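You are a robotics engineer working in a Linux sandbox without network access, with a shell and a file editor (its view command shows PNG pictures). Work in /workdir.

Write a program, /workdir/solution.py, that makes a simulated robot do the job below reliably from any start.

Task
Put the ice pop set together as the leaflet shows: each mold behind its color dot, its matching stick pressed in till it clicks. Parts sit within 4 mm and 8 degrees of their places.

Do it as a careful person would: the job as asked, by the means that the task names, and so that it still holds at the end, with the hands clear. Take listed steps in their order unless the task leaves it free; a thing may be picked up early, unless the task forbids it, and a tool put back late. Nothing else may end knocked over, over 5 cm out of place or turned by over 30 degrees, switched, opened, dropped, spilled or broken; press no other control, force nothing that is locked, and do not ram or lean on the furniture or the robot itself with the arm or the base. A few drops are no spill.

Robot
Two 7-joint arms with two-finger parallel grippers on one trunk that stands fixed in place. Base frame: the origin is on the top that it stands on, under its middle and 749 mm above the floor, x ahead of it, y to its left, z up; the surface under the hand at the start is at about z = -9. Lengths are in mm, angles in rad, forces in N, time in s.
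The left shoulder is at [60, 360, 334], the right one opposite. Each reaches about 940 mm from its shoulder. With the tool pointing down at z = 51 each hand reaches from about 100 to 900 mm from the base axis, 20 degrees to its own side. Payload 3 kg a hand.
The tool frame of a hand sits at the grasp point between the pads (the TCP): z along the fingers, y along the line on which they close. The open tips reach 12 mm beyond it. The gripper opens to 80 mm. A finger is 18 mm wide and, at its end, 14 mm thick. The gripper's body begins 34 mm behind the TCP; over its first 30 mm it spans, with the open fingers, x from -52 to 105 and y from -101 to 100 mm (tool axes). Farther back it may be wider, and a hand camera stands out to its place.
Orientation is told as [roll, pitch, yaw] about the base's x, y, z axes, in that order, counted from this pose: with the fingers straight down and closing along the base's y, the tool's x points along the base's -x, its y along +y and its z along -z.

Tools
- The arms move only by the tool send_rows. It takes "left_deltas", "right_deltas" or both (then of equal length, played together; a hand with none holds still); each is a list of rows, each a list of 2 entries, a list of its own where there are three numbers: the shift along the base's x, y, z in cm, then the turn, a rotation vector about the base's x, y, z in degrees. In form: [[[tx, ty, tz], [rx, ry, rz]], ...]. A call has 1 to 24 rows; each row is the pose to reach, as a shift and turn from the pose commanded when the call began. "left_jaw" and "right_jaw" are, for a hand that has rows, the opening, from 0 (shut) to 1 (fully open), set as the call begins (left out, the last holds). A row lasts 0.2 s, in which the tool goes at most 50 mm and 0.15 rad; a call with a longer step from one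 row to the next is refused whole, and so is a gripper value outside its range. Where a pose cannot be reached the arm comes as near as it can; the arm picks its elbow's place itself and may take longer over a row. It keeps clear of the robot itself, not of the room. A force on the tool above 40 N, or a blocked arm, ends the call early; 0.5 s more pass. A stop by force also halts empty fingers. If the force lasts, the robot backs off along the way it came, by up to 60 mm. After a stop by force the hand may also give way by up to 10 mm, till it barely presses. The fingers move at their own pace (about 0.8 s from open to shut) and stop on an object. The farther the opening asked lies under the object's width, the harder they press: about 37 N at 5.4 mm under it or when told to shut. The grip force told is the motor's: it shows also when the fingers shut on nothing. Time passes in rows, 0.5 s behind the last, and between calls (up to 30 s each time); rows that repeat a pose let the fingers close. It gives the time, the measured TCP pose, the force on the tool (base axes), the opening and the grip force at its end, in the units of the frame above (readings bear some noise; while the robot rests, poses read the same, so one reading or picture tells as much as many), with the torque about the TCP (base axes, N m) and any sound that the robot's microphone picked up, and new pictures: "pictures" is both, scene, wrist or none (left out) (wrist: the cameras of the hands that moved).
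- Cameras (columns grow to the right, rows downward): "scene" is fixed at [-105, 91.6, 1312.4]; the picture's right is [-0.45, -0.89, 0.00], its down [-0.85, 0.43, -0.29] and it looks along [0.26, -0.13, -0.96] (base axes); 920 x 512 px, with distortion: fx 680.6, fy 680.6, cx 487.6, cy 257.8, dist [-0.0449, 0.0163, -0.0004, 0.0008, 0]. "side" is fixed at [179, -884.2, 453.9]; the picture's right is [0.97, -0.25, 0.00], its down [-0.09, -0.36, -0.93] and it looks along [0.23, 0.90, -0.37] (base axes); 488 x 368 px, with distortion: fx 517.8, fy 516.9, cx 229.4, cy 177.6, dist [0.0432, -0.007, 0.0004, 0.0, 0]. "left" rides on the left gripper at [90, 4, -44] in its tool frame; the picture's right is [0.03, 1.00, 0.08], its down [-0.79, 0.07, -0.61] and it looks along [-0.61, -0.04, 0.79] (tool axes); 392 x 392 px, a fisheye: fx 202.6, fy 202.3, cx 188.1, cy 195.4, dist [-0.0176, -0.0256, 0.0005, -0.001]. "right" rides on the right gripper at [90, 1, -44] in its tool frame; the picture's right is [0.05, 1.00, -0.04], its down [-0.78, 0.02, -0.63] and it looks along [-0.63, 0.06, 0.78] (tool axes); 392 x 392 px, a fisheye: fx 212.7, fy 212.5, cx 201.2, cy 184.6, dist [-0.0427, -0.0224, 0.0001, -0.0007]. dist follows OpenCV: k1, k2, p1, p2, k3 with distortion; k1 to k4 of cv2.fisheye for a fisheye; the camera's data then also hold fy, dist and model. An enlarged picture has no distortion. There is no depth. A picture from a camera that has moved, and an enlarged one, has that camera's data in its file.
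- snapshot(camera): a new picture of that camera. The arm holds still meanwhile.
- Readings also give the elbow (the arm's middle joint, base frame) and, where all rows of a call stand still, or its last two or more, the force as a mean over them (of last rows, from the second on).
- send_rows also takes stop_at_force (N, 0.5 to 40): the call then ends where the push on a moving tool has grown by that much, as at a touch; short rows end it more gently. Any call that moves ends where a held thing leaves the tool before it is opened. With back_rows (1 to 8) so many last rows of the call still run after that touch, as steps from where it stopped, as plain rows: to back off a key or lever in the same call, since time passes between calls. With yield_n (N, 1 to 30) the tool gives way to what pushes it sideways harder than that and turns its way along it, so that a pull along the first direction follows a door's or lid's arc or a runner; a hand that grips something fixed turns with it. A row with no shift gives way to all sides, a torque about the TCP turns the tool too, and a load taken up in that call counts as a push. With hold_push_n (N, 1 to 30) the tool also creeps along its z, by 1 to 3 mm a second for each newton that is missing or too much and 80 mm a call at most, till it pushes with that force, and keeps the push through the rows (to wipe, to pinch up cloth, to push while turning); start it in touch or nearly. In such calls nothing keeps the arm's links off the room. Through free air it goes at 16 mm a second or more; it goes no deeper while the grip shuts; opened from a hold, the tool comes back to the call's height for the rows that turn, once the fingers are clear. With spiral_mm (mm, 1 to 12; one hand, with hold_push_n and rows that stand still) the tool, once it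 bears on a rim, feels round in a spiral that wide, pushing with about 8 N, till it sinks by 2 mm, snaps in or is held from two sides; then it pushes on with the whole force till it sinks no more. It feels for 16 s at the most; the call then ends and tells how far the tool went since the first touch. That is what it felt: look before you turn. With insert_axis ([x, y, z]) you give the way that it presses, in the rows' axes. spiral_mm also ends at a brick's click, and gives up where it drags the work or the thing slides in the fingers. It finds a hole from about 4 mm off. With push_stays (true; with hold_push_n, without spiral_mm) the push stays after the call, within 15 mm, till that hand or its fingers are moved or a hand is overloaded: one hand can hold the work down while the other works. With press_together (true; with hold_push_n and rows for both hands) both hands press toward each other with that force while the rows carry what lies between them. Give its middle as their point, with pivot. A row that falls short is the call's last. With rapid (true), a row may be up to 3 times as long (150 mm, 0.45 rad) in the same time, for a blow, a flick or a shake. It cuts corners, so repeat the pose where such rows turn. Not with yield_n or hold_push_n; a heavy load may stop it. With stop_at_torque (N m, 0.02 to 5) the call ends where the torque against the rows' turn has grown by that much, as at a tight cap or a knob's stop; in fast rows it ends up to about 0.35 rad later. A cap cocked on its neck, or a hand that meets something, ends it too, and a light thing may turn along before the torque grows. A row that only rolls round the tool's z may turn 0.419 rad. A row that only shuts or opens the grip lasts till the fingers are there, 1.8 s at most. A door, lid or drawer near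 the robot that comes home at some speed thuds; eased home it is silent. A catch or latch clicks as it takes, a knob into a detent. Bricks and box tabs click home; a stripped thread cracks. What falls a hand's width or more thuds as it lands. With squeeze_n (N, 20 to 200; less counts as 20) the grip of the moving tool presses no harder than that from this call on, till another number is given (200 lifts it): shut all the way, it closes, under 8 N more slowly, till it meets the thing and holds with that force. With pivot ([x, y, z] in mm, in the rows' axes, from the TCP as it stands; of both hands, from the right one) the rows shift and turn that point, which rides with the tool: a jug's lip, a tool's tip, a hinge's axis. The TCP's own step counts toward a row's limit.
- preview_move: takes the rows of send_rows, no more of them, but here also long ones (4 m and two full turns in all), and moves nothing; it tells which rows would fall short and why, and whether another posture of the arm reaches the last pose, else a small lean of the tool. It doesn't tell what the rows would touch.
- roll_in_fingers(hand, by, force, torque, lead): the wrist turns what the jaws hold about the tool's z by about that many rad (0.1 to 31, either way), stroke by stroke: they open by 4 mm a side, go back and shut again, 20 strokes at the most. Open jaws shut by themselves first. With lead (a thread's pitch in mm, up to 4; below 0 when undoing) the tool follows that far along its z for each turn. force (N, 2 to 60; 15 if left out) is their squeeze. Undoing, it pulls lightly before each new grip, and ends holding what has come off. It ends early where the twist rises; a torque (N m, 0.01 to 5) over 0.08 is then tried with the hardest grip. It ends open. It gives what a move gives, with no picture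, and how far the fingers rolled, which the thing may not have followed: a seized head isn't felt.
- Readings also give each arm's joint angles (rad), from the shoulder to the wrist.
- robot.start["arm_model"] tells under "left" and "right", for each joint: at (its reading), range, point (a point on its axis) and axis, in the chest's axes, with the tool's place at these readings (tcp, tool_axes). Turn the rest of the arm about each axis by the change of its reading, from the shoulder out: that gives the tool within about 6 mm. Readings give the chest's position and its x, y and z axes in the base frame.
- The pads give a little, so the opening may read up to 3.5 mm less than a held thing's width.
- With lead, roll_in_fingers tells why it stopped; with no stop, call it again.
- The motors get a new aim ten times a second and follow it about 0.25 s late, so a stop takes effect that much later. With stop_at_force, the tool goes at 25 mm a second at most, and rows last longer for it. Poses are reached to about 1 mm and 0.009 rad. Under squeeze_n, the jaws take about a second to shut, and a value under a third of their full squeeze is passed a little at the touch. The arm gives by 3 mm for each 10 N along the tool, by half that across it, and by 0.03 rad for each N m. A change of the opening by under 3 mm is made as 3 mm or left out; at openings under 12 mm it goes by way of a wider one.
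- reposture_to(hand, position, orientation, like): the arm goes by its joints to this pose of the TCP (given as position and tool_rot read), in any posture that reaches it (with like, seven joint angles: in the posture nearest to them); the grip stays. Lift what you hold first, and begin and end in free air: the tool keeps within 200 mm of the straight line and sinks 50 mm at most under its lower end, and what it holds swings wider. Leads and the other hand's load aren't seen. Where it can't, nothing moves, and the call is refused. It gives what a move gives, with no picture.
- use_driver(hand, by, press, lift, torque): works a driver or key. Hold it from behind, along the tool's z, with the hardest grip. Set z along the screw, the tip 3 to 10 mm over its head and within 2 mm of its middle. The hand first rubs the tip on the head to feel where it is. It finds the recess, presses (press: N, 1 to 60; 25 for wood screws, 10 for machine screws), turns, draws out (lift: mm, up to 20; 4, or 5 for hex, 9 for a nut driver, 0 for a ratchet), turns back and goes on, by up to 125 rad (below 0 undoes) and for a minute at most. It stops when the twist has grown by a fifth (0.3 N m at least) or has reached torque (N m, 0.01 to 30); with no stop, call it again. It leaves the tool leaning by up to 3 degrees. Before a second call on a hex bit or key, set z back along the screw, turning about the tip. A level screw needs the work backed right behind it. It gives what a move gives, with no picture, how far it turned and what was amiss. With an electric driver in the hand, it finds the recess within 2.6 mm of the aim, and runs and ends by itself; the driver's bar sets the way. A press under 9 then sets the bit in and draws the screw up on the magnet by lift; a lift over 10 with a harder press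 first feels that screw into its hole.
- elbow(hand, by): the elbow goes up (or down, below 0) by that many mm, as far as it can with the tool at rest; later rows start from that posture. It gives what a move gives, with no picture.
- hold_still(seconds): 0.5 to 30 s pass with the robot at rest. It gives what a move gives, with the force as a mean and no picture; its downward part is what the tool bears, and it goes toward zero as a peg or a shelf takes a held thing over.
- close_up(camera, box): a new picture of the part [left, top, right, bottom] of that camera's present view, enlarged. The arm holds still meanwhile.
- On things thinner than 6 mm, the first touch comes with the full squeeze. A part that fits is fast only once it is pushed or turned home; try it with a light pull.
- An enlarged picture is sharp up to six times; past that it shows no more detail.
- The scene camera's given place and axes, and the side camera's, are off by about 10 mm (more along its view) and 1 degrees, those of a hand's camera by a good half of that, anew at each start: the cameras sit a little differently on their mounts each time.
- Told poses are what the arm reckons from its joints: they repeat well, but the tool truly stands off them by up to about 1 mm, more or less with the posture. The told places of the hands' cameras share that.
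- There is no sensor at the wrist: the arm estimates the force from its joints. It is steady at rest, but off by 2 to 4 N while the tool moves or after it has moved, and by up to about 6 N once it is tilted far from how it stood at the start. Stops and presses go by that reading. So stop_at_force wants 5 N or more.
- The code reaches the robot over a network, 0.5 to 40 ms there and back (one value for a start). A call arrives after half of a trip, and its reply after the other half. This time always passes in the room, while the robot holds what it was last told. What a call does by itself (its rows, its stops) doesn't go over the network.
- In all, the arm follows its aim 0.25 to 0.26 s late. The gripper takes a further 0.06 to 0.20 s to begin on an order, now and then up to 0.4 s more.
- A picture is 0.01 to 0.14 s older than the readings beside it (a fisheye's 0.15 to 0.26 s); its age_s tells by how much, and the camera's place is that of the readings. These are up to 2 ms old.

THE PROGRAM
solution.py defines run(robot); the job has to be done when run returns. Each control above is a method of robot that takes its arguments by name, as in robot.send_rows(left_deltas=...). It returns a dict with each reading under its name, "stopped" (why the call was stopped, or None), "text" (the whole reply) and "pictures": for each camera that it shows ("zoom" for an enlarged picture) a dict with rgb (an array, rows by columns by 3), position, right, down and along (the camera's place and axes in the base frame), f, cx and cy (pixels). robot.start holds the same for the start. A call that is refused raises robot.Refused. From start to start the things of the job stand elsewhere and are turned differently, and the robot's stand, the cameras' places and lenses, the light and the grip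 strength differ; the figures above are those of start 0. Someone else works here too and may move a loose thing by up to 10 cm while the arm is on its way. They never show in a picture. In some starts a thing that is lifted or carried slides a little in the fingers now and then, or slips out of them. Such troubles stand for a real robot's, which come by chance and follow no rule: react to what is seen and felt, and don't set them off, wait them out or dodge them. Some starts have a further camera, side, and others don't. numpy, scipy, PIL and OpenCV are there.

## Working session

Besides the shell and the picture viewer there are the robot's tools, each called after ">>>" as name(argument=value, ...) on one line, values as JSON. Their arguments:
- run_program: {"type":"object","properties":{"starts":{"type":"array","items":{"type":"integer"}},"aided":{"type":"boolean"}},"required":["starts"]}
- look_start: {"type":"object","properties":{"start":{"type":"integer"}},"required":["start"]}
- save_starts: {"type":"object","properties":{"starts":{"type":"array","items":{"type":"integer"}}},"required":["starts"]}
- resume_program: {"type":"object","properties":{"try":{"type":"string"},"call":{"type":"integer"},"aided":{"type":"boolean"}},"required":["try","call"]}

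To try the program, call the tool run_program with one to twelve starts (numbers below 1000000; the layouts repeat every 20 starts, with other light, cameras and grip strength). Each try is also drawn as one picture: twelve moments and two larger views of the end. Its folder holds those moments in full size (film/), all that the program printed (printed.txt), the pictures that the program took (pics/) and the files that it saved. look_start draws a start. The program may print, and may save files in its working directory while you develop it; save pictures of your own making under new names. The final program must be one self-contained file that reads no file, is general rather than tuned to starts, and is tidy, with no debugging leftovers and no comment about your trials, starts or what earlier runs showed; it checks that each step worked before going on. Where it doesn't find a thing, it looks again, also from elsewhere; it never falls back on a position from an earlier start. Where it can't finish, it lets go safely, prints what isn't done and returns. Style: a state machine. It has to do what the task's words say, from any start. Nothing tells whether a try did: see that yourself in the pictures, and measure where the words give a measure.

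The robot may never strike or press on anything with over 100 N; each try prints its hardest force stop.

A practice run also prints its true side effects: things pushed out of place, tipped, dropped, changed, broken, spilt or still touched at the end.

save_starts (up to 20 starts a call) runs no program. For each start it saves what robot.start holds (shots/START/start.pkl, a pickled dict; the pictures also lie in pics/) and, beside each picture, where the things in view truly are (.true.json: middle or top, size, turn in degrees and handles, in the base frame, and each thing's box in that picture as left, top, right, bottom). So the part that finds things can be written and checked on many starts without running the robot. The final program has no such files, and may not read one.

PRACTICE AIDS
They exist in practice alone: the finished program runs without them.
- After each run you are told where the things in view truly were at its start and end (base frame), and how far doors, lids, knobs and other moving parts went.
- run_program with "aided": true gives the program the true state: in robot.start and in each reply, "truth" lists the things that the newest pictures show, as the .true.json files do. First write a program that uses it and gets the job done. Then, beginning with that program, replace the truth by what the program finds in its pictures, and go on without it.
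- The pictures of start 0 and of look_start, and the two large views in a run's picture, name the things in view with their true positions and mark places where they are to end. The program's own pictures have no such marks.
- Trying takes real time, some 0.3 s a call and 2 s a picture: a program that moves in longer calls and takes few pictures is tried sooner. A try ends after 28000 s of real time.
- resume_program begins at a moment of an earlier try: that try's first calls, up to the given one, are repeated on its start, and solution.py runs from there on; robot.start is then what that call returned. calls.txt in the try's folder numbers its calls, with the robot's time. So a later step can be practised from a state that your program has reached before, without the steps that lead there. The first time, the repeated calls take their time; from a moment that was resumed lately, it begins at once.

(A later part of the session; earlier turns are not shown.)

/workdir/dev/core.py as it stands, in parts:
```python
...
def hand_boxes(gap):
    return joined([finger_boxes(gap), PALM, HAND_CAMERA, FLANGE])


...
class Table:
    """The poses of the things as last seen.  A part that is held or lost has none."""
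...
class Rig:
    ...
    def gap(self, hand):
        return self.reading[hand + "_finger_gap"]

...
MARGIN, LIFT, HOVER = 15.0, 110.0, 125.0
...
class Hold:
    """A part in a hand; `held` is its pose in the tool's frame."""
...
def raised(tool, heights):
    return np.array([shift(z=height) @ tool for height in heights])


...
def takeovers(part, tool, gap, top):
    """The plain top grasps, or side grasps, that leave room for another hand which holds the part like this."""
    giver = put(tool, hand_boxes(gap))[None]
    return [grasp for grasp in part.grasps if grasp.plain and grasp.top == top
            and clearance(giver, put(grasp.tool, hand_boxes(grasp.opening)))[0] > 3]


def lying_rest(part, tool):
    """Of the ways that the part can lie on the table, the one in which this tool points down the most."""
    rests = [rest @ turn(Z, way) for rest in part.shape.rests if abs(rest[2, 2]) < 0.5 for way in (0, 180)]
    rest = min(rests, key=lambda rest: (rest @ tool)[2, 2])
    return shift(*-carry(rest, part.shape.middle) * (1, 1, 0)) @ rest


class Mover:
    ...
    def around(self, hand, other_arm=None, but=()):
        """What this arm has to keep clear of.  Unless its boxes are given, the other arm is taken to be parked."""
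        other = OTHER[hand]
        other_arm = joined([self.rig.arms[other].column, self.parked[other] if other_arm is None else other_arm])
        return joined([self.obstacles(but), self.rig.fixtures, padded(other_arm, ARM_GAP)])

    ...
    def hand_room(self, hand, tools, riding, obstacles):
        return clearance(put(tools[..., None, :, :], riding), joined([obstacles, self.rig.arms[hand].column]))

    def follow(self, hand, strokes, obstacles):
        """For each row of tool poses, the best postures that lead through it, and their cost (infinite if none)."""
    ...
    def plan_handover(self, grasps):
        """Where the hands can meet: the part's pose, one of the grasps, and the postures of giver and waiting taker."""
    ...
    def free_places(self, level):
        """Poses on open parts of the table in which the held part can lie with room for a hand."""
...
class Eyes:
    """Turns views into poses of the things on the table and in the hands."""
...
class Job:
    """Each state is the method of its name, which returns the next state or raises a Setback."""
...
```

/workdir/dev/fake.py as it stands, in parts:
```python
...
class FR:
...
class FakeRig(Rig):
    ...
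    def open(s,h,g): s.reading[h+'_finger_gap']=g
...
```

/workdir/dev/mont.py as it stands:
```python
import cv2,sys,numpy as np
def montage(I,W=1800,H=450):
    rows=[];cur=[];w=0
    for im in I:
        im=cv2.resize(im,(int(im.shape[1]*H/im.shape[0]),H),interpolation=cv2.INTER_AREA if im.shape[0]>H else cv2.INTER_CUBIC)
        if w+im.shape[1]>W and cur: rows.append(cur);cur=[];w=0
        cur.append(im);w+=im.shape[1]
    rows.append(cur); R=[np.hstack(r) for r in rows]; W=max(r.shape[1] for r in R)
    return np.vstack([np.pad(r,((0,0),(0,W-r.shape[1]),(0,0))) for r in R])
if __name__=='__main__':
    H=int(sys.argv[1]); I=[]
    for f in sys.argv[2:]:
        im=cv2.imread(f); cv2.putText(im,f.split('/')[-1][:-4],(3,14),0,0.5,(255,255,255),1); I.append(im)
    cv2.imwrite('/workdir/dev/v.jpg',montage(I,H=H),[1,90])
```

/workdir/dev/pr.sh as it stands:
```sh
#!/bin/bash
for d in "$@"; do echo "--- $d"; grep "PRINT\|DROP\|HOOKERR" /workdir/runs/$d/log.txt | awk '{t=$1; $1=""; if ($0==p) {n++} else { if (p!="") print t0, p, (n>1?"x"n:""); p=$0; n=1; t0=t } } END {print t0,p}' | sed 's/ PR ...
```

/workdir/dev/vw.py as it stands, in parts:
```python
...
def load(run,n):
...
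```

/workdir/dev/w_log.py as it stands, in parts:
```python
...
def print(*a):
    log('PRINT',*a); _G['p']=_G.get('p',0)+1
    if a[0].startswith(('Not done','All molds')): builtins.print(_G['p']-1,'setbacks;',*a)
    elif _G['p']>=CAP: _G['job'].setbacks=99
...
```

```bash
cd /workdir; dev/pr.sh 021_start40 021_start44 021_start46 021_start48 021_start51 021_start58; grep -h "locate\|drag" runs/021_start*/log.txt | cut -c1-150 | head -70
```

```text
--- 021_start40
281.1  orange mold, check: the orange mold isn't in its place 
369.7  DROP orange mold [310.8 -61.1 200.6] 
373.5  orange mold, carry: it left the fingers (injected) 
488.6  DROP orange mold [320.8 -31.9 203.6] 
492.6  orange mold, carry: it left the fingers (injected) 
1034.8  DROP purple stick [ 392.8 -191.7 208.3] 
1037.4  purple stick, carry: it left the fingers (injected) 
1236.7  DROP purple stick [314. 205.5 225.1] 
1240.1  purple stick, lay_down: it left the fingers (injected) 
1411.4  All molds are in the stand and all sticks have clicked.
--- 021_start44
147.8  orange mold, approach: it isn't where it was 
196.9  DROP orange mold [408.8 215.5 131.8] 
201.3  orange mold, hand_over: it left the fingers (injected) 
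445.9  DROP blue mold [405.7 220.1 142.7] 
450.3  blue mold, hand_over: it left the fingers (injected) 
943.4  DROP red stick [267.7 -66.8 217.4] 
946.0  red stick, carry: it left the fingers (injected) 
1393.7  DROP purple stick [ 382. -115.4 223.8] 
1396.7  purple stick, carry: it left the fingers (injected) 
1744.8  Not done: red stick.
--- 021_start46
519.9  DROP yellow stick [ 363.8 -220.5 235. ] 
522.5  yellow stick, carry: it left the fingers (injected) 
690.1  DROP red stick [312.8 -48.6 226.9] 
692.7  red stick, carry: it left the fingers (injected) 
811.8  DROP yellow stick [338.3 -7.8 236.4] 
814.2  yellow stick, carry: it left the fingers (injected) 
869.4  blue mold, inspect: the blue mold doesn't sit right 
897.9  yellow stick, lay_down: there is no place to lay it down x18
979.0  Not done: blue mold, yellow stick, red stick, purple stick, blue stick, green stick.
--- 021_start48
111.7  DROP yellow mold [297.6 -30.2 220.1] 
115.5  yellow mold, carry: it left the fingers (injected) 
378.5  DROP orange mold [404.8 209.7 149.6] 
382.7  orange mold, hand_over: it left the fingers (injected) 
556.4  DROP red mold [328.8 39.9 191.6] 
560.6  red mold, hand_over: it left the fingers (injected) 
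676.9  DROP red mold [351.3 -28.4 243.7] 
680.9  red mold, carry: it left the fingers (injected) 
1441.0  All molds are in the stand and all sticks have clicked.
--- 021_start51
87.9  DROP yellow mold [344.2 60.3 192.7] 
92.0  yellow mold, hand_over: it left the fingers (injected) 
505.4  DROP green mold [ 304. -145.2 199.8] 
509.0  green mold, carry: it left the fingers (injected) 
942.6  DROP red stick [ 294.1 -100.8 221.3] 
945.2  red stick, carry: it left the fingers (injected) 
1032.6  red mold, inspect: the red mold doesn't sit right 
1135.7  red mold, approach: it isn't where it was 
1332.3  green mold, lay_down: there is no place to lay it down x18
1419.3  Not done: red mold, green mold, purple stick, blue stick, green stick.
--- 021_start58
97.7  DROP yellow mold [341.5 36.7 209.4] 
101.3  yellow mold, hand_over: it left the fingers (injected) 
265.2  DROP orange mold [389.4 105.7 152.4] 
269.1  orange mold, hand_over: it left the fingers (injected) 
477.5  DROP yellow mold [245.3 50.1 149.5] 
481.3  yellow mold, hand_over: it left the fingers (injected) 
588.6  DROP yellow mold [343.1 -26.8 237.2] 
592.0  yellow mold, carry: it left the fingers (injected) 
1366.9  All molds are in the stand and all sticks have clicked.
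 317.3   locate orange mold [55, 56, 57, 58, 59] 0.86 0.86 [315.5 -82.9  50.8] ERR [-0.5  0.1 -0.2] tilt 87/88
 407.3   locate orange mold [70, 71, 72, 73, 74] 0.92 0.92 [297.3 -37.4  71. ] ERR [-0.7 -0.4 -0. ] tilt 56/55
 527.7   locate orange mold [89, 90, 91, 92, 93] 0.87 0.87 [309.7 -84.2  50.7] ERR [-0.3 -0.2 -0.3] tilt 87/88
1072.9   locate purple stick [182, 183, 184, 185, 186] 0.83 0.83 [ 338.2 -190.6   10.4] ERR [-0.8 -0.6  0.4] tilt 106/106
1275.8   locate purple stick [217, 218, 219, 220, 221] 0.96 0.96 [283.5 260.9  13.8] ERR [-0.5 -0.1 -0.2] tilt 106/106
 174.7   locate orange mold [32, 33, 34, 35, 36] 0.87 0.87 [402.5 224.3  11.4] ERR [-0.5  0.3  0.4] tilt 87/86
 234.9   locate orange mold [43, 44, 45, 46, 47] 0.75 0.75 [395.8 211.6  12. ] ERR [-0.2  0.6  1. ] tilt 86/86
 484.4   locate blue mold [82, 83, 84, 85, 86] 0.95 0.95 [394.5 217.3  15.3] ERR [-0.5  0.3 -0.7] tilt 86/85
 981.6   locate red stick [155, 156, 157, 158, 159] 0.9 0.9 [262.2 -18.7  74.7] ERR [ 0.2  1.3 -0.3] tilt 62/61
1004.1   drag red stick None
1046.3   drag red stick None
1087.4   drag red stick None
1128.2   drag red stick None
1167.9   drag red stick None
1207.2   drag red stick None
1246.6   drag red stick None
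1286.1   drag red stick None
1325.8   drag red stick None
1429.3   locate purple stick [242, 243, 244, 245, 246] 0.68 0.68 [357.3 -88.7  25.2] ERR [-0.7  0.3 -0.8] tilt 114/114
1581.5   drag purple stick ('right', array([348. , -89.1,  53.1]), array([407.1, -99.6,  53.1]), [0.0, 0.0, -1.0])
1632.5   locate purple stick [271, 272, 273, 274, 275] 0.72 0.72 [415.  -98.8  24.6] ERR [-1.   0.2 -1.4] tilt 113/114
 558.8   locate yellow stick [93, 94, 95, 96, 97] 0.94 0.94 [ 184.7 -130.5   17.1] ERR [0.7 1.5 0.1] tilt 106/106
 726.5   locate red stick [118, 119, 120, 121, 122] 0.8 0.8 [ 328.4 -132.3   17.2] ERR [-0.6  0.7  0.2] tilt 105/106
 845.0   locate yellow stick [137, 138, 139, 140, 141] 0.93 0.93 [338.9  14.9  90.8] ERR [-0.1  0.9 -0.2] tilt 43/42
 148.7   locate yellow mold [25, 26, 27, 28, 29] 0.45 0.45 [265.8  -2.   96.2] ERR [0.8 2.  7.2] tilt 172/0
 179.4   locate yellow mold [30, 31, 32, 33, 34] 0.41 0.41 [266.1  -1.5  95.3] ERR [1.1 2.5 6.3] tilt 172/0
 210.5   locate yellow mold [35, 36, 37, 38, 39] 0.45 0.45 [263.6  -4.8 101.2] ERR [-1.4 -0.8 12.2] tilt 3/0
 235.5   locate yellow mold [40, 41, 42, 43, 44] 0.45 0.45 [266.9  -3.9  93.5] ERR [1.9 0.1 4.5] tilt 170/0
 259.7   locate yellow mold [45, 46, 47, 48, 49] 0 0.0 None
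 289.6   locate yellow mold [50, 51, 52, 53, 54] 0.85 0.85 [265.   -4.1  88.8] ERR [ 0.  -0.1 -0.2] tilt 0/0
 407.8   locate orange mold [73, 74, 75, 76, 77] 0.81 0.81 [420.  228.2  11.9] ERR [0.  0.2 1.9] tilt 85/86
 429.9   locate blue mold [78, 79, 80, 81, 82] 0.89 0.89 [432.4 292.1  11.3] ERR [-0.6  0.1  1.3] tilt 86/86
 600.1   locate red mold [105, 106, 107, 108, 109] 0.87 0.87 [313.  174.7  34.6] ERR [-0.  -0.3 -0.4] tilt 84/83
 714.7   locate red mold [124, 125, 126, 127, 128] 0.89 0.89 [331.1  59.4  56.6] ERR [0.1 0.4 0.6] tilt 91/88
 126.1   locate yellow mold [21, 22, 23, 24, 25] 0.87 0.87 [312.5  67.2  24.2] ERR [-0.5  0.2  0.2] tilt 75/75
 152.2   locate orange mold [26, 27, 28, 29, 30] 0.79 0.79 [375.7 128.    6.2] ERR [0.7 0.  0.2] tilt 86/86
 538.8   locate green mold [89, 90] 0.89 0.89 [  80.2 -205.8    2.3] ERR [ 0.2 -0.8  0.3] tilt 87/86
 980.6   locate red stick [147, 148, 149, 150, 151] 0.26 0.26 [297.6 -59.7  91.6] ERR [-3.4 18.3 18.6] tilt 84/16
1009.4   locate red stick [152, 153, 154, 155, 156] 0.92 0.92 [301.2 -78.   72.9] ERR [ 0.2  0.  -0.1] tilt 16/16
1170.3   locate red mold [186, 187, 188, 189, 190] 0.0 0.0 None
1201.2   locate red mold [191, 192, 193, 194, 195] 0.83 0.83 [295.6 -94.3  56.1] ERR [ 1.6  1.7 19.1] tilt 173/0
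1229.9   locate red mold [196, 197, 198, 199, 200] 0.0 0.0 None
1258.3   locate red mold [201, 202, 203, 204, 205] 0.71 0.71 [ 335.8 -113.3   24.2] ERR [ 41.8 -17.3 -12.8] tilt 85/0
1282.6   locate red mold [206, 207, 208, 209, 210] 0.74 0.74 [294.1 -94.3  42. ] ERR [0.1 1.7 5. ] tilt 171/0
1282.6   drag red mold None
 138.6   locate yellow mold [21, 22, 23, 24, 25] 0.94 0.94 [304.4 -10.7  14.1] ERR [0.4 0.3 0.1] tilt 90/90
 300.0   locate orange mold [48, 49, 50, 51, 52] 0.83 0.83 [390.6 113.4  21.1] ERR [-0.4 -0.6  0.1] tilt 80/79
 385.8   drag yellow mold ('right', array([295.7, -11.1,  42.4]), array([165.8,  63.9,  42.4]), [-0.17, -0.67, -0.72])
 445.2   locate yellow mold [69, 70, 71, 72, 73] 0.94 0.94 [197.   50.9  10.5] ERR [ 0.  -0.1  0.5] tilt 87/86
 518.2   locate yellow mold [80, 81, 82, 83, 84] 0.93 0.93 [246.8  67.7  10.6] ERR [-0.2 -0.3  0.6] tilt 86/86
 627.2   locate yellow mold [99, 100, 101, 102, 103] 0.87 0.87 [276.1 120.   32. ] ERR [0.1 0.  1. ] tilt 93/93
 657.8   locate blue mold [104, 105, 106, 107, 108] 0.92 0.92 [312.  172.4  14.4] ERR [ 0.  -0.6  0.4] tilt 85/86
```

```bash
cd /workdir; awk '$1>215 && $1<285' runs/021_start40/log.txt | cut -c1-190; echo; grep "orange mold" runs/021_start44/log.txt | awk '$1<180' | cut -c1-170
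```

```text
 220.8   refit blue mold [39] [0.98] [1.7 0.5] ERR [ 0.3  0.9 -0.1] tilt 86/86
 220.8   refit orange mold [39] [0.96] [1.3 0.1] ERR [ 1.4  0.4 -0.1] tilt 86/86
 220.8 == PICK orange mold call 162
 220.8   plan orange mold cost 8.3 left z -26 w 43 open 50 tilt 4 lift 110 [ 0.6  0.   0.   2.7 -0.2  0.4  1.5]
 226.3   refit orange mold [40] [0.95] [0.3 0.1] ERR [ 1.3  0.1 -0.1] tilt 86/86
 230.8     send left [393.7 126.   15. ] off [0.4 0.1 0.1] gap 44.4 F [ 0.9 -0.2 -0.4]   
 231.9     send left [393.7 126.   15. ] off [0.4 0.1 0.1] gap 44.4 F [ 0.7 -0.2 -0.4]   
 233.0     send left [393.8 125.8  40.2] off [ 0.5 -0.1  0.3] gap 44.4 F [-0.3 -0.2 -0.7]   
 234.5     send left [393.5 125.9 125.2] off [0.2 0.  0.3] gap 44.4 F [ 0.4  1.  -0.1]   
 234.5 == ROUTE orange mold call 173
 234.5 == HAND_OVER orange mold call 173
 245.7   hold left [41, 42] [0.63, 0.65, 0.51, 0.25, 0.54, 0.63, 0.63, 0.63, 0.67, 0.58] [ 4.5 -0.   0.3] [0.7 6.9 2.6] ERR [-0.4  3.1 -1.4] tilt 55/51
 251.3     send right [339.9  -6.5 236.4] off [0.4 1.1 1.5] gap 27.6 F [0.8 5.6 2.8]   
 252.4     send right [339.8  -6.4 236.3] off [0.3 1.2 1.4] gap 27.6 F [0.7 5.2 3.3]   
 256.7   hold right [43, 44] [0.84] [-1.6 -1.1 -3.5] [ 4.   2.8 -0.6] ERR [-0.3 -0.6  0. ] tilt 53/53
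 256.7 == ROUTE orange mold call 189
 256.7 == CARRY orange mold call 189
 270.1   watch True [ 120.  -249.5 -199. ]
 271.0   stand 45 True [0.8] [310.2 -37.9  40.6] -167.7 ('TRUE', [311.0, -37.0], -168.0)
 271.0 == SET_IN orange mold call 198
 271.0   hold right [47, 48] [0.98] [-1.1 -1.5 -3.5] [3.7 2.7 0. ] ERR [-0.6 -0.8  0.4] tilt 0/0
 272.0     send right [318.3 -69.2 178.3] off [-0.3  0.3 -0.5] gap 26.8 F [-0.6 -0.1  1.2]   
 274.5     send right [318.1 -69.4 128.6] off [-0.5  0.  -0.2] gap 26.8 F [-1.9  0.   1.1]   
 277.4     send right [318.5 -69.2  72.6] off [-0.2  0.2 -0.1] gap 26.8 F [-0.9 -0.3  0.6]   
 281.1 == CHECK orange mold call 206
 281.1   refit orange mold [49, 50] [0.27] [17.7 11.5] ERR [ 1.  17.9  3.8] tilt 11/88
 281.1 PRINT orange mold, check: the orange mold isn't in its place
 281.1 == RECOVER orange mold call 208
 283.0 == SURVEY orange mold call 210

  60.9   spot orange mold [13] 0.83 0.75 [415.1 228.2   9.9] ERR [12.1  4.2 -1.1] tilt 86/86
  60.9   spot orange mold [14] 0.55 0.62 None
  60.9   spot orange mold [13] 0.83 0.75 [415.1 228.2   9.9] ERR [12.1  4.2 -1.1] tilt 86/86
  60.9   spot orange mold [14] 0.0 0.62 None
 132.9   plan orange mold cost 8.1 left z -27 w 45 open 58 tilt 4 lift 110 [ 0.4 -0.1  0.   2.8  0.1  0.5 -2.6]
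 132.9 == APPROACH orange mold call 96
 132.9   plan orange mold cost 8.1 left z -27 w 45 open 58 tilt 4 lift 110 [ 0.4 -0.1  0.   2.8  0.1  0.5 -2.6]
 147.8   refit orange mold [27] [0.49] [1.2 0.7] ERR [11.5  2.8 -1.1] tilt 86/86
 147.8 PRINT orange mold, approach: it isn't where it was
 147.8 == RECOVER orange mold call 102
 151.3 == SURVEY orange mold call 105
 155.6   spot orange mold [30] 0.87 0.76 [415.2 228.3   9.9] ERR [12.2  4.3 -1.1] tilt 86/86
 155.6   spot orange mold [31] 0.0 0.62 None
 155.6   spot orange mold [30] 0.87 0.76 [415.2 228.3   9.9] ERR [12.2  4.3 -1.1] tilt 86/86
 155.6   spot orange mold [31] 0.0 0.62 None
 155.6 == CHOOSE orange mold call 110
 155.6 == SEARCH orange mold call 110
 174.7   locate orange mold [32, 33, 34, 35, 36] 0.87 0.87 [402.5 224.3  11.4] ERR [-0.5  0.3  0.4] tilt 87/86
 174.7 == CHOOSE orange mold call 126
 174.7   plan orange mold cost 6.1 left z -55 w 43 open 56 tilt 3 lift 110 [ 0.3 -0.   0.   2.7  0.1  0.5 -2.6]
 174.7 == APPROACH orange mold call 126
 174.7   plan orange mold cost 6.1 left z -55 w 43 open 56 tilt 3 lift 110 [ 0.3 -0.   0.   2.7  0.1  0.5 -2.6]
```

```bash
cd /workdir; awk '$1>844 && $1<900' runs/021_start46/log.txt | cut -c1-170 | grep -v "   send"; echo; awk '$1>1005 && $1<1140' runs/021_start51/log.txt | cut -c1-170 | grep -v "   send"
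```

```text
 845.0   locate yellow stick [137, 138, 139, 140, 141] 0.93 0.93 [338.9  14.9  90.8] ERR [-0.1  0.9 -0.2] tilt 43/42
 845.0 == CHOOSE yellow stick call 594
 845.0 == INSPECT None call 594
 869.4   stand 142 True [0.97] [319.4  14.8  47.5] 29.2 ('TRUE', [320.0, 14.0], 29.0)
 869.4   refit yellow mold [142, 143, 144, 145] [0.96] [1.  0.6] ERR [-0.2 -0.1  0.3] tilt 0/0
 869.4   refit red mold [142, 143, 144, 145] [0.97] [0.6 0.5] ERR [0.1 1.  0.5] tilt 1/0
 869.4   refit purple mold [142, 143, 144, 145] [0.94] [1.1 0.8] ERR [ 0.  -0.3  0.2] tilt 1/0
 869.4   refit blue mold [142, 143, 144, 145] [0.96] [10.9 14.9] ERR [ 0.1 -0.2  0.8] tilt 15/14
 869.4 PRINT blue mold, inspect: the blue mold doesn't sit right
 869.4 == RECOVER blue mold call 609
 871.5 == SURVEY blue mold call 611
 875.4   stand 147 True [1.0] [319.6  14.7  47.5] 29.1 ('TRUE', [320.0, 14.0], 29.0)
 875.4   stand 147 True [] [319.6  14.7  47.5] 29.1 ('TRUE', [320.0, 14.0], 29.0)
 875.4   refit blue mold [148, 149] [0.91] [0.3 0.1] ERR [0.2 0.1 0.8] tilt 15/14
 875.4   refit yellow stick [148, 149] [1.0] [0.9 0.2] ERR [ 0.   1.7 -0.2] tilt 43/42
 875.4   refit red stick [148, 149] [0.9] [0.2 0.4] ERR [-0.4  0.6  0.1] tilt 105/106
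 875.4   refit purple stick [148, 149] [1.0] [1.6 1.8] ERR [-0.4  0.5  1.3] tilt 0/0
 875.4   refit blue stick [148, 149] [1.0] [1.2 0.4] ERR [-1.   0.8  1.3] tilt 0/0
 875.4   refit green stick [148, 149] [0.97] [1.1 0.1] ERR [-0.8  0.1  1.2] tilt 0/0
 875.4 == CHOOSE blue mold call 617
 875.4   plan yellow stick cost 5.7 left z 19 w 22 open 36 tilt 23 lift 110 [ 0.7  0.  -0.   2.3  0.4  1.1 -0.9]
 875.4 == APPROACH yellow stick call 617
 875.4   plan yellow stick cost 5.7 left z 19 w 22 open 36 tilt 23 lift 110 [ 0.7  0.  -0.   2.3  0.4  1.1 -0.9]
 884.3     posture off left [ 0.7  0.  -0.   2.3  0.4  1.1 -0.9] [ 0.4  0.   0.3  2.3  0.3  1.1 -0.9]
 885.2   refit blue mold [150] [0.89] [0.6 0.5] ERR [ 0.4 -0.7  0.8] tilt 15/14
 885.2   refit yellow stick [150] [1.0] [0.3 0.4] ERR [-0.3  0.6 -0.2] tilt 43/42
 885.2 == PICK yellow stick call 622
 885.2   plan yellow stick cost 5.7 left z 19 w 22 open 36 tilt 23 lift 110 [ 0.7  0.   0.   2.3  0.3  1.1 -0.9]
 889.4   refit yellow stick [151] [0.99] [0.5 0.2] ERR [-0.1  0.2 -0.2] tilt 43/42
 897.9 == ROUTE yellow stick call 631
 897.9 == LAY_DOWN yellow stick call 631
 897.9 PRINT yellow stick, lay_down: there is no place to lay it down
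 897.9 == RECOVER yellow stick call 631

1009.4   locate red stick [152, 153, 154, 155, 156] 0.92 0.92 [301.2 -78.   72.9] ERR [ 0.2  0.  -0.1] tilt 16/16
1009.4 == CHOOSE red stick call 681
1009.4 == INSPECT None call 681
1032.6   stand 157 True [0.91] [ 362.1 -119.8   38.4] 6.4 ('TRUE', [362.0, -120.0], 6.0)
1032.6   refit red mold [157, 158, 159, 160] [0.53] [ 6.1 17.5] ERR [-5.  15.5  0.6] tilt 16/14
1032.6 PRINT red mold, inspect: the red mold doesn't sit right
1032.6 == RECOVER red mold call 696
1034.6 == SURVEY red mold call 698
1038.5   stand 162 True [1.0] [ 361.9 -119.5   38.4] 6.4 ('TRUE', [362.0, -120.0], 6.0)
1038.5   stand 162 True [] [ 361.9 -119.5   38.4] 6.4 ('TRUE', [362.0, -120.0], 6.0)
1038.5   refit red mold [163, 164] [0.55] [3.3 6.2] ERR [-6.  18.2  0.6] tilt 16/14
1038.5   refit purple stick [163, 164] [1.0] [0.7 0.6] ERR [0.2 0.2 0.6] tilt 0/0
1038.5   refit blue stick [163, 164] [1.0] [0.6 2.5] ERR [-0.1  0.   0.5] tilt 0/0
1038.5   refit green stick [163, 164] [1.0] [0.6 0.4] ERR [-0.2  0.6  0.6] tilt 0/0
1038.5 == CHOOSE red mold call 704
1038.5   plan red stick cost 3.5 right z 18 w 12 open 26 tilt 21 lift 110 [ 0.9  0.  -0.   2.4 -0.   1.1  0.9]
1038.5 == APPROACH red stick call 704
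1038.5   plan red stick cost 3.5 right z 18 w 12 open 26 tilt 21 lift 110 [ 0.9  0.  -0.   2.4 -0.   1.1  0.9]
1049.9   refit red mold [165] [0.65] [1.4 2.3] ERR [-5.7 16.7  0.6] tilt 16/14
1049.9   refit red stick [165] [0.96] [0.1 1.6] ERR [ 0.1  0.1 -0.2] tilt 16/16
1049.9 == PICK red stick call 709
1049.9   plan red stick cost 3.4 right z 18 w 12 open 26 tilt 21 lift 110 [ 0.9  0.   0.   2.4 -0.   1.1  0.9]
1055.2   refit red stick [166] [0.98] [0.4 0.6] ERR [ 0.3  0.3 -0.2] tilt 16/16
1061.5 == REALIGN red stick call 717
1070.5   watch True [-202.5  208.5 -260.6]
1071.5   hold right [167, 168] [0.93] [0.7 0.2 0.9] [0.5 0.5 0.1] ERR [-0.7  0.1 -0.4] tilt 17/16
1071.5   refit red mold [169, 170] [0.11] [0.5 0.1] ERR [1.1 0.1 0.1] tilt 0/14
1074.2 == PRESS red stick call 728
1083.1 == REALIGN red stick call 737
1091.2   watch True [  -2.   282.7 -123. ]
1092.2   hold right [171, 172] [0.87] [0.3 0.4 0.2] [-0.3  1.6  0.1] ERR [-0.3  0.6  1.1] tilt 1/1
1092.2   refit red mold [173, 174] [0.67] [1.3 0.1] ERR [-0.1  0.9  0.1] tilt 0/9
1093.3 == PRESS red stick call 748
1102.2 == REALIGN red stick call 757
1104.5   watch True [  -3.7  279.9 -128.9]
1105.5   hold right [175, 176] [0.91] [0.2 0.4 0.1] [0.3 2.2 0.2] ERR [-0.1  0.7  0.9] tilt 1/1
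1105.5   refit red mold [177, 178] [0.96] [0.6 0.8] ERR [0.3 0.8 1.1] tilt 0/0
1106.7 == PRESS red stick call 765
1122.4 == CHECK red stick call 781
1122.4   refit red stick [179, 180] [0.98] [1.7 1.4] ERR [ 0.1 -0.  -0.3] tilt 1/0
1122.4 == CHOOSE red stick call 783
1122.4   plan red mold cost 10.0 left z -5 w 28 open 36 tilt 52 lift 110 [ 1.4  0.3  0.1  2.3 -1.2  1.1 -0.6]
1122.4 == APPROACH red mold call 783
1122.4   plan red mold cost 10.0 left z -5 w 28 open 36 tilt 52 lift 110 [ 1.4  0.3  0.1  2.3 -1.2  1.1 -0.6]
1135.7   refit red mold [181] [0.0] [0. 0.] ERR [ 0.3 -0.2  1.1] tilt 0/0
1135.7 PRINT red mold, approach: it isn't where it was
1135.7 == RECOVER red mold call 791
1138.3 == SURVEY red mold call 794
```

```bash
cd /workdir; sed -n 198,210p runs/021_start40/calls.txt | cut -c1-400; python3 dev/vw.py 021_start40 47 48 49 50; ls runs/021_start40 runs/021_start40/film
```

```text
198 271.1 s close_up
199 272.0 s send_rows
200 274.5 s send_rows
201 277.4 s send_rows
202 278.7 s send_rows
203 279.6 s send_rows
204 281.1 s send_rows
205 281.1 s close_up
206 281.1 s close_up
207 282.1 s send_rows
208 283.0 s send_rows
209 286.1 s reposture_to
210 288.5 s reposture_to
runs/021_start40:
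calls.txt
film
film.png
log.txt
pics
printed.txt
s
solution.py
v

runs/021_start40/film:
00_0s.png
01_48s.png
02_95s.png
03_157s.png
04_220s.png
05_343s.png
06_476s.png
07_695s.png
08_815s.png
09_1004s.png
10_1175s.png
11_1411s.png
```

View /workdir/dev/v.jpg

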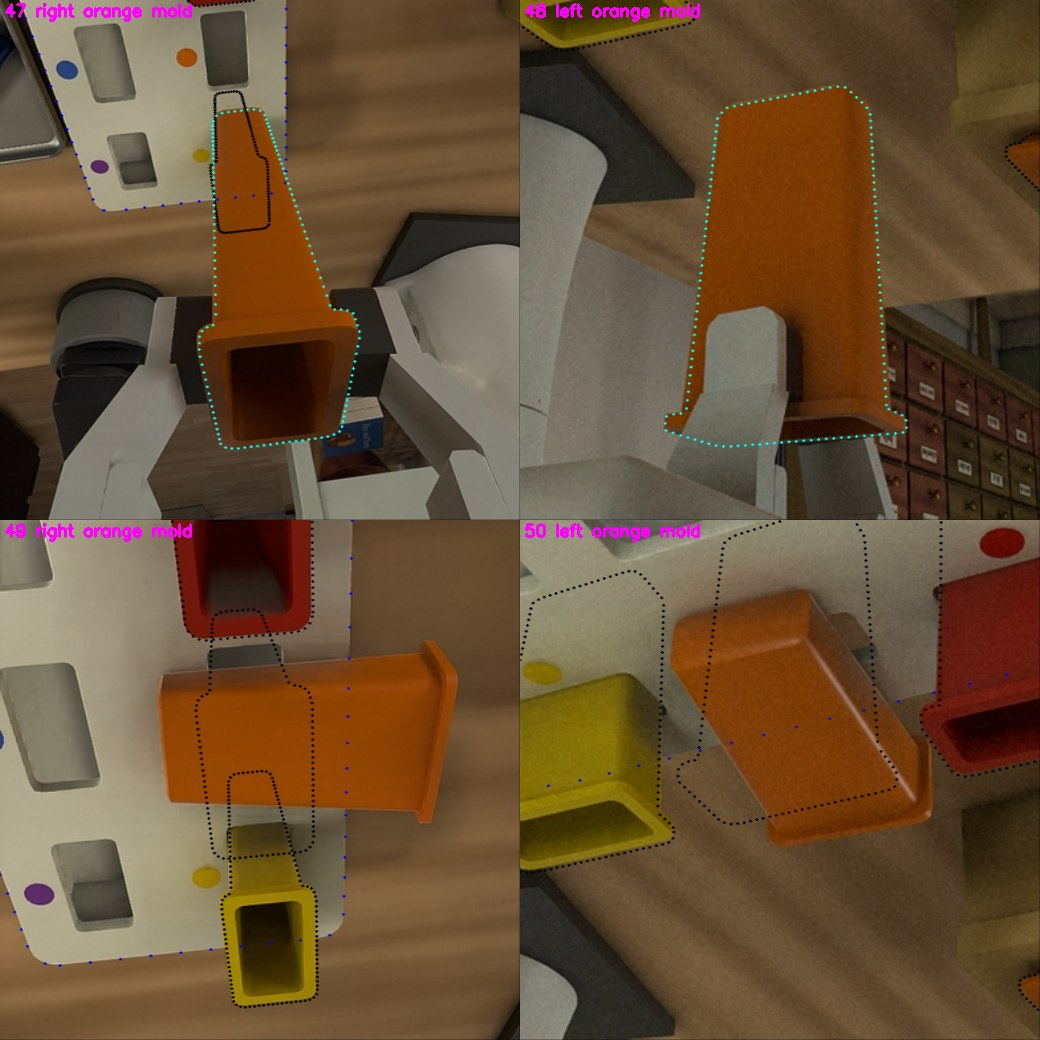

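```bash
cd /workdir; awk '$1>980 && $1<1090' runs/021_start44/log.txt | cut -c1-150 | grep "==\|plan"; python3 dev/vw.py 021_start44 155 157 158 raw;  ls runs/021_start46/s | sort -n | tail -40 | head -6; ls runs/021_start51/s | sort -n | tail -40 | head -7
```

```text
 981.6 == CHOOSE red stick call 679
 981.6 == INSPECT None call 679
1004.1 == CHOOSE None call 694
1004.1   plan red stick cost inf None None None
1004.1 == MAKE_ROOM red stick call 694
1004.1   plan red mold cost 5.8 left z -5 w 30 open 38 tilt 30 lift 110 [ 1.5 -0.3 -0.   2.8 -0.9  0.7 -0.9]
1004.1 == APPROACH red mold call 694
1004.1   plan red mold cost 5.8 left z -5 w 30 open 38 tilt 30 lift 110 [ 1.5 -0.3 -0.   2.8 -0.9  0.7 -0.9]
1014.8 == PICK red mold call 699
1014.8   plan red mold cost 5.1 left z -5 w 30 open 44 tilt 30 lift 110 [ 1.5 -0.3 -0.   2.8 -0.9  0.7 -1. ]
1028.2 == ROUTE red mold call 709
1028.2 == CARRY red mold call 709
1035.6 == SET_IN red mold call 716
1046.3 == CHECK red mold call 724
1046.3 == CHOOSE red mold call 726
1046.3   plan red stick cost inf None None None
1046.3 == MAKE_ROOM red stick call 726
1046.3   plan red mold cost 5.1 left z -5 w 30 open 38 tilt 30 lift 110 [ 1.5 -0.3 -0.   2.8 -0.9  0.7 -0.9]
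1046.3 == APPROACH red mold call 726
1046.3   plan red mold cost 5.1 left z -5 w 30 open 38 tilt 30 lift 110 [ 1.5 -0.3 -0.   2.8 -0.9  0.7 -0.9]
1057.0 == PICK red mold call 732
1057.0   plan red mold cost 5.2 left z -5 w 30 open 38 tilt 30 lift 110 [ 1.5 -0.3 -0.   2.8 -0.9  0.7 -0.9]
1069.4 == ROUTE red mold call 741
1069.4 == CARRY red mold call 741
1076.8 == SET_IN red mold call 748
1087.4 == CHECK red mold call 756
1087.4 == CHOOSE red mold call 758
1087.4   plan red stick cost inf None None None
1087.4 == MAKE_ROOM red stick call 758
1087.4   plan red mold cost 5.0 left z -5 w 30 open 38 tilt 30 lift 110 [ 1.5 -0.3 -0.   2.8 -0.9  0.7 -0.9]
1087.4 == APPROACH red mold call 758
1087.4   plan red mold cost 5.0 left z -5 w 30 open 38 tilt 30 lift 110 [ 1.5 -0.3 -0.   2.8 -0.9  0.7 -0.9]
575_CHOOSE.pkl
575_SEARCH.pkl
594_CHOOSE.pkl
609_RECOVER.pkl
611_SURVEY.pkl
617_CHOOSE.pkl
791_RECOVER.pkl
794_SURVEY.pkl
800_CHOOSE.pkl
800_SEARCH.pkl
897_CHOOSE.pkl
897_MAKE_ROOM.pkl
913_RECOVER.pkl
```

View /workdir/dev/v.jpg

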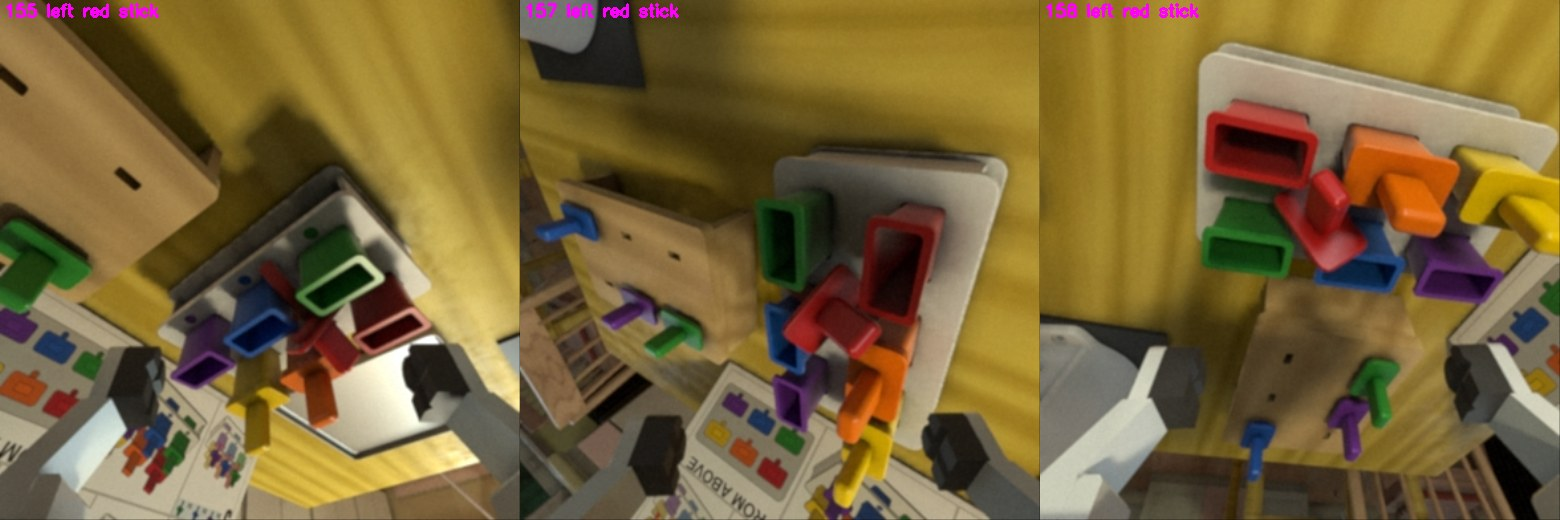

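```bash
cd /workdir/dev; cat data.py | head -20; cat > rs.py <<'E'
from fake import *
import types
def restore(run,name):
    d=pickle.load(open(f'/workdir/runs/{run}/s/{name}.pkl','rb'))
    rb=types.SimpleNamespace(start=d['start'],Refused=FR.Refused); j=Job(rb); j.rig.__class__=FakeRig
    j.rig.reading.update(d['reading']); vars(j.rig).update(d['rig'])
    t=j.table=Table(d['table']['stand'],d['table']['scale'],d['colors']); vars(t).update(d['table'])
    for p,q in zip(t.parts,d['parts']): vars(p).update(q)
    j.eyes=Eyes(j.rig,t,d['hues']); j.mover.obstacles=t.obstacles; j.mover.parked=d['parked']; vars(j).update(d['job'])
    j.part=None if d['part'] is None else t.parts[d['part']]; h=d['hold']
    if h: j.mover.hold=Hold(h[0],t.parts[h[1]],t.parts[h[1]].grasps[h[2]],h[3])
    t.by={str(p):p for p in t.parts}
    return j
E
cat > t_lay.py <<'E'
from rs import *
for run,name in (('021_start46','631_RECOVER'),('021_start51','913_RECOVER')):
    j=restore(run,name); h=j.mover.hold; p=h.part; giving=inv(h.held)
    print(p,h.hand,'tool in part: z',giving[:3,2].round(2),'y',giving[:3,1].round(2),giving[:3,3].round())
    print(' steep',(lying_rest(p,giving)@giving)[2,2])
    T=takeovers(p,giving,j.rig.gap(h.hand),False); print(' side takers',len(T), T and bool(j.mover.plan_handover(T)))
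    pl=j.mover.free_places(j.table.level); tools=pl@giving
    st=np.array([raised(t,(LIFT,55,0)) for t in tools]); ob=j.mover.around(h.hand)
    print(' hand room',j.mover.hand_room(h.hand,st,hand_boxes(h.grasp.width+8),ob).min(1).round())
    print(' follow',j.mover.follow(h.hand,st,ob)[1].round())
E
python3 t_lay.py
```

```text
import sys,pickle,time,glob; sys.path.insert(0,'/workdir/dev')
from core import *
from mont import montage
np.set_printoptions(precision=2,suppress=True,linewidth=160)
def mkview(e,white=np.ones(3)):
    return View(e["name"],dict(rgb=e['rgb'],f=e['f'],cx=e['cx'],cy=e['cy']),e['camera'],white,e.get('blinds',np.zeros((0,4,4))))
def survey(run):
    E=pickle.load(open(run+'/views.pkl','rb')); T={t['name']:t for t in pickle.load(open(run+'/truth.pkl','rb'))}
    seen=sight_stand(mkview(E[2]),np.array([320,0,42.]),280); S,sc=lay_over(DOTS,seen.places); shots=[('scene',None,seen)]
    for e in E[4:]:
        r=sight_stand(mkview(e),S[:3,3],150,seen.hues)
        if r: shots.append((e['name'],e['twists'],r))
    return E,T,shots,calibrate(shots,S,sc)
if __name__=='__main__':
  for run in sorted(glob.glob('runs/010_*')):
    t=time.time(); E,T,shots,(S,sc,M,O,rms)=survey(run); st=T['ice pop stand']
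    print(run,[n[0]+str(len(s.slots)) for n,_,s in shots],len(E)-4,'err',S[:3,3]-[*st['centre'][:2],st['foot_top_z'][1]],round(np.degrees(spin(S)[2])-st['yaw'],1),'sc',round(sc,4),np.array(st['size'])/sc,np.array(T['red ice pop mold']['size'])/sc,np.array(T['red ice pop stick']['size'])/sc,'rms',round(rms,3))
    pickle.dump((S,sc,M,O,{n:s.white for n,_,s in shots},shots[0][2].hues),open(run+'/cal.pkl','wb'))
yellow stick left tool in part: z [ 0.    0.62 -0.79] y [ 1.  0. -0.] [ 0.  0. 19.]
 steep -0.7986355100472928
 side takers 2 True
 hand room [-15. -15. -13. -13. -13. -13. -15. -15. -15. -15. -15. -13. -15. -13. -13. -13. -60. -15. -13. -13. -13. -13. -15. -15. -13. -15. -13. -13. -13. -15.]
 follow [ 0.  0.  0. inf  1.  3.  1.  2.  2.  0.  2.  0.  2.  0.  1.  3. inf  2. inf inf inf inf  1.  1.  6.  1.  0.  0.  0.  0.]
green mold left tool in part: z [ 0.79 -0.   -0.62] y [ 0. -1.  0.] [ 0. -0. -5.]
 steep -0.8338858220671682
 side takers 2 True
 hand room [ 0.  0.  0. -2. -2. -2.  0. -2.  0. -2.  0. -2. -2.  0. -2.  0.  0.  0.  0. -2.  0.  0.  0. -2.  0.  0. -2.  0. -2.  0.]
 follow [ 0.  3.  1.  2.  0. inf  0.  1.  0.  1.  0.  2.  0.  1.  2.  2.  1. inf  1.  0.  1.  1.  0.  0.  0.  2.  0.  1.  1.  1.]
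```

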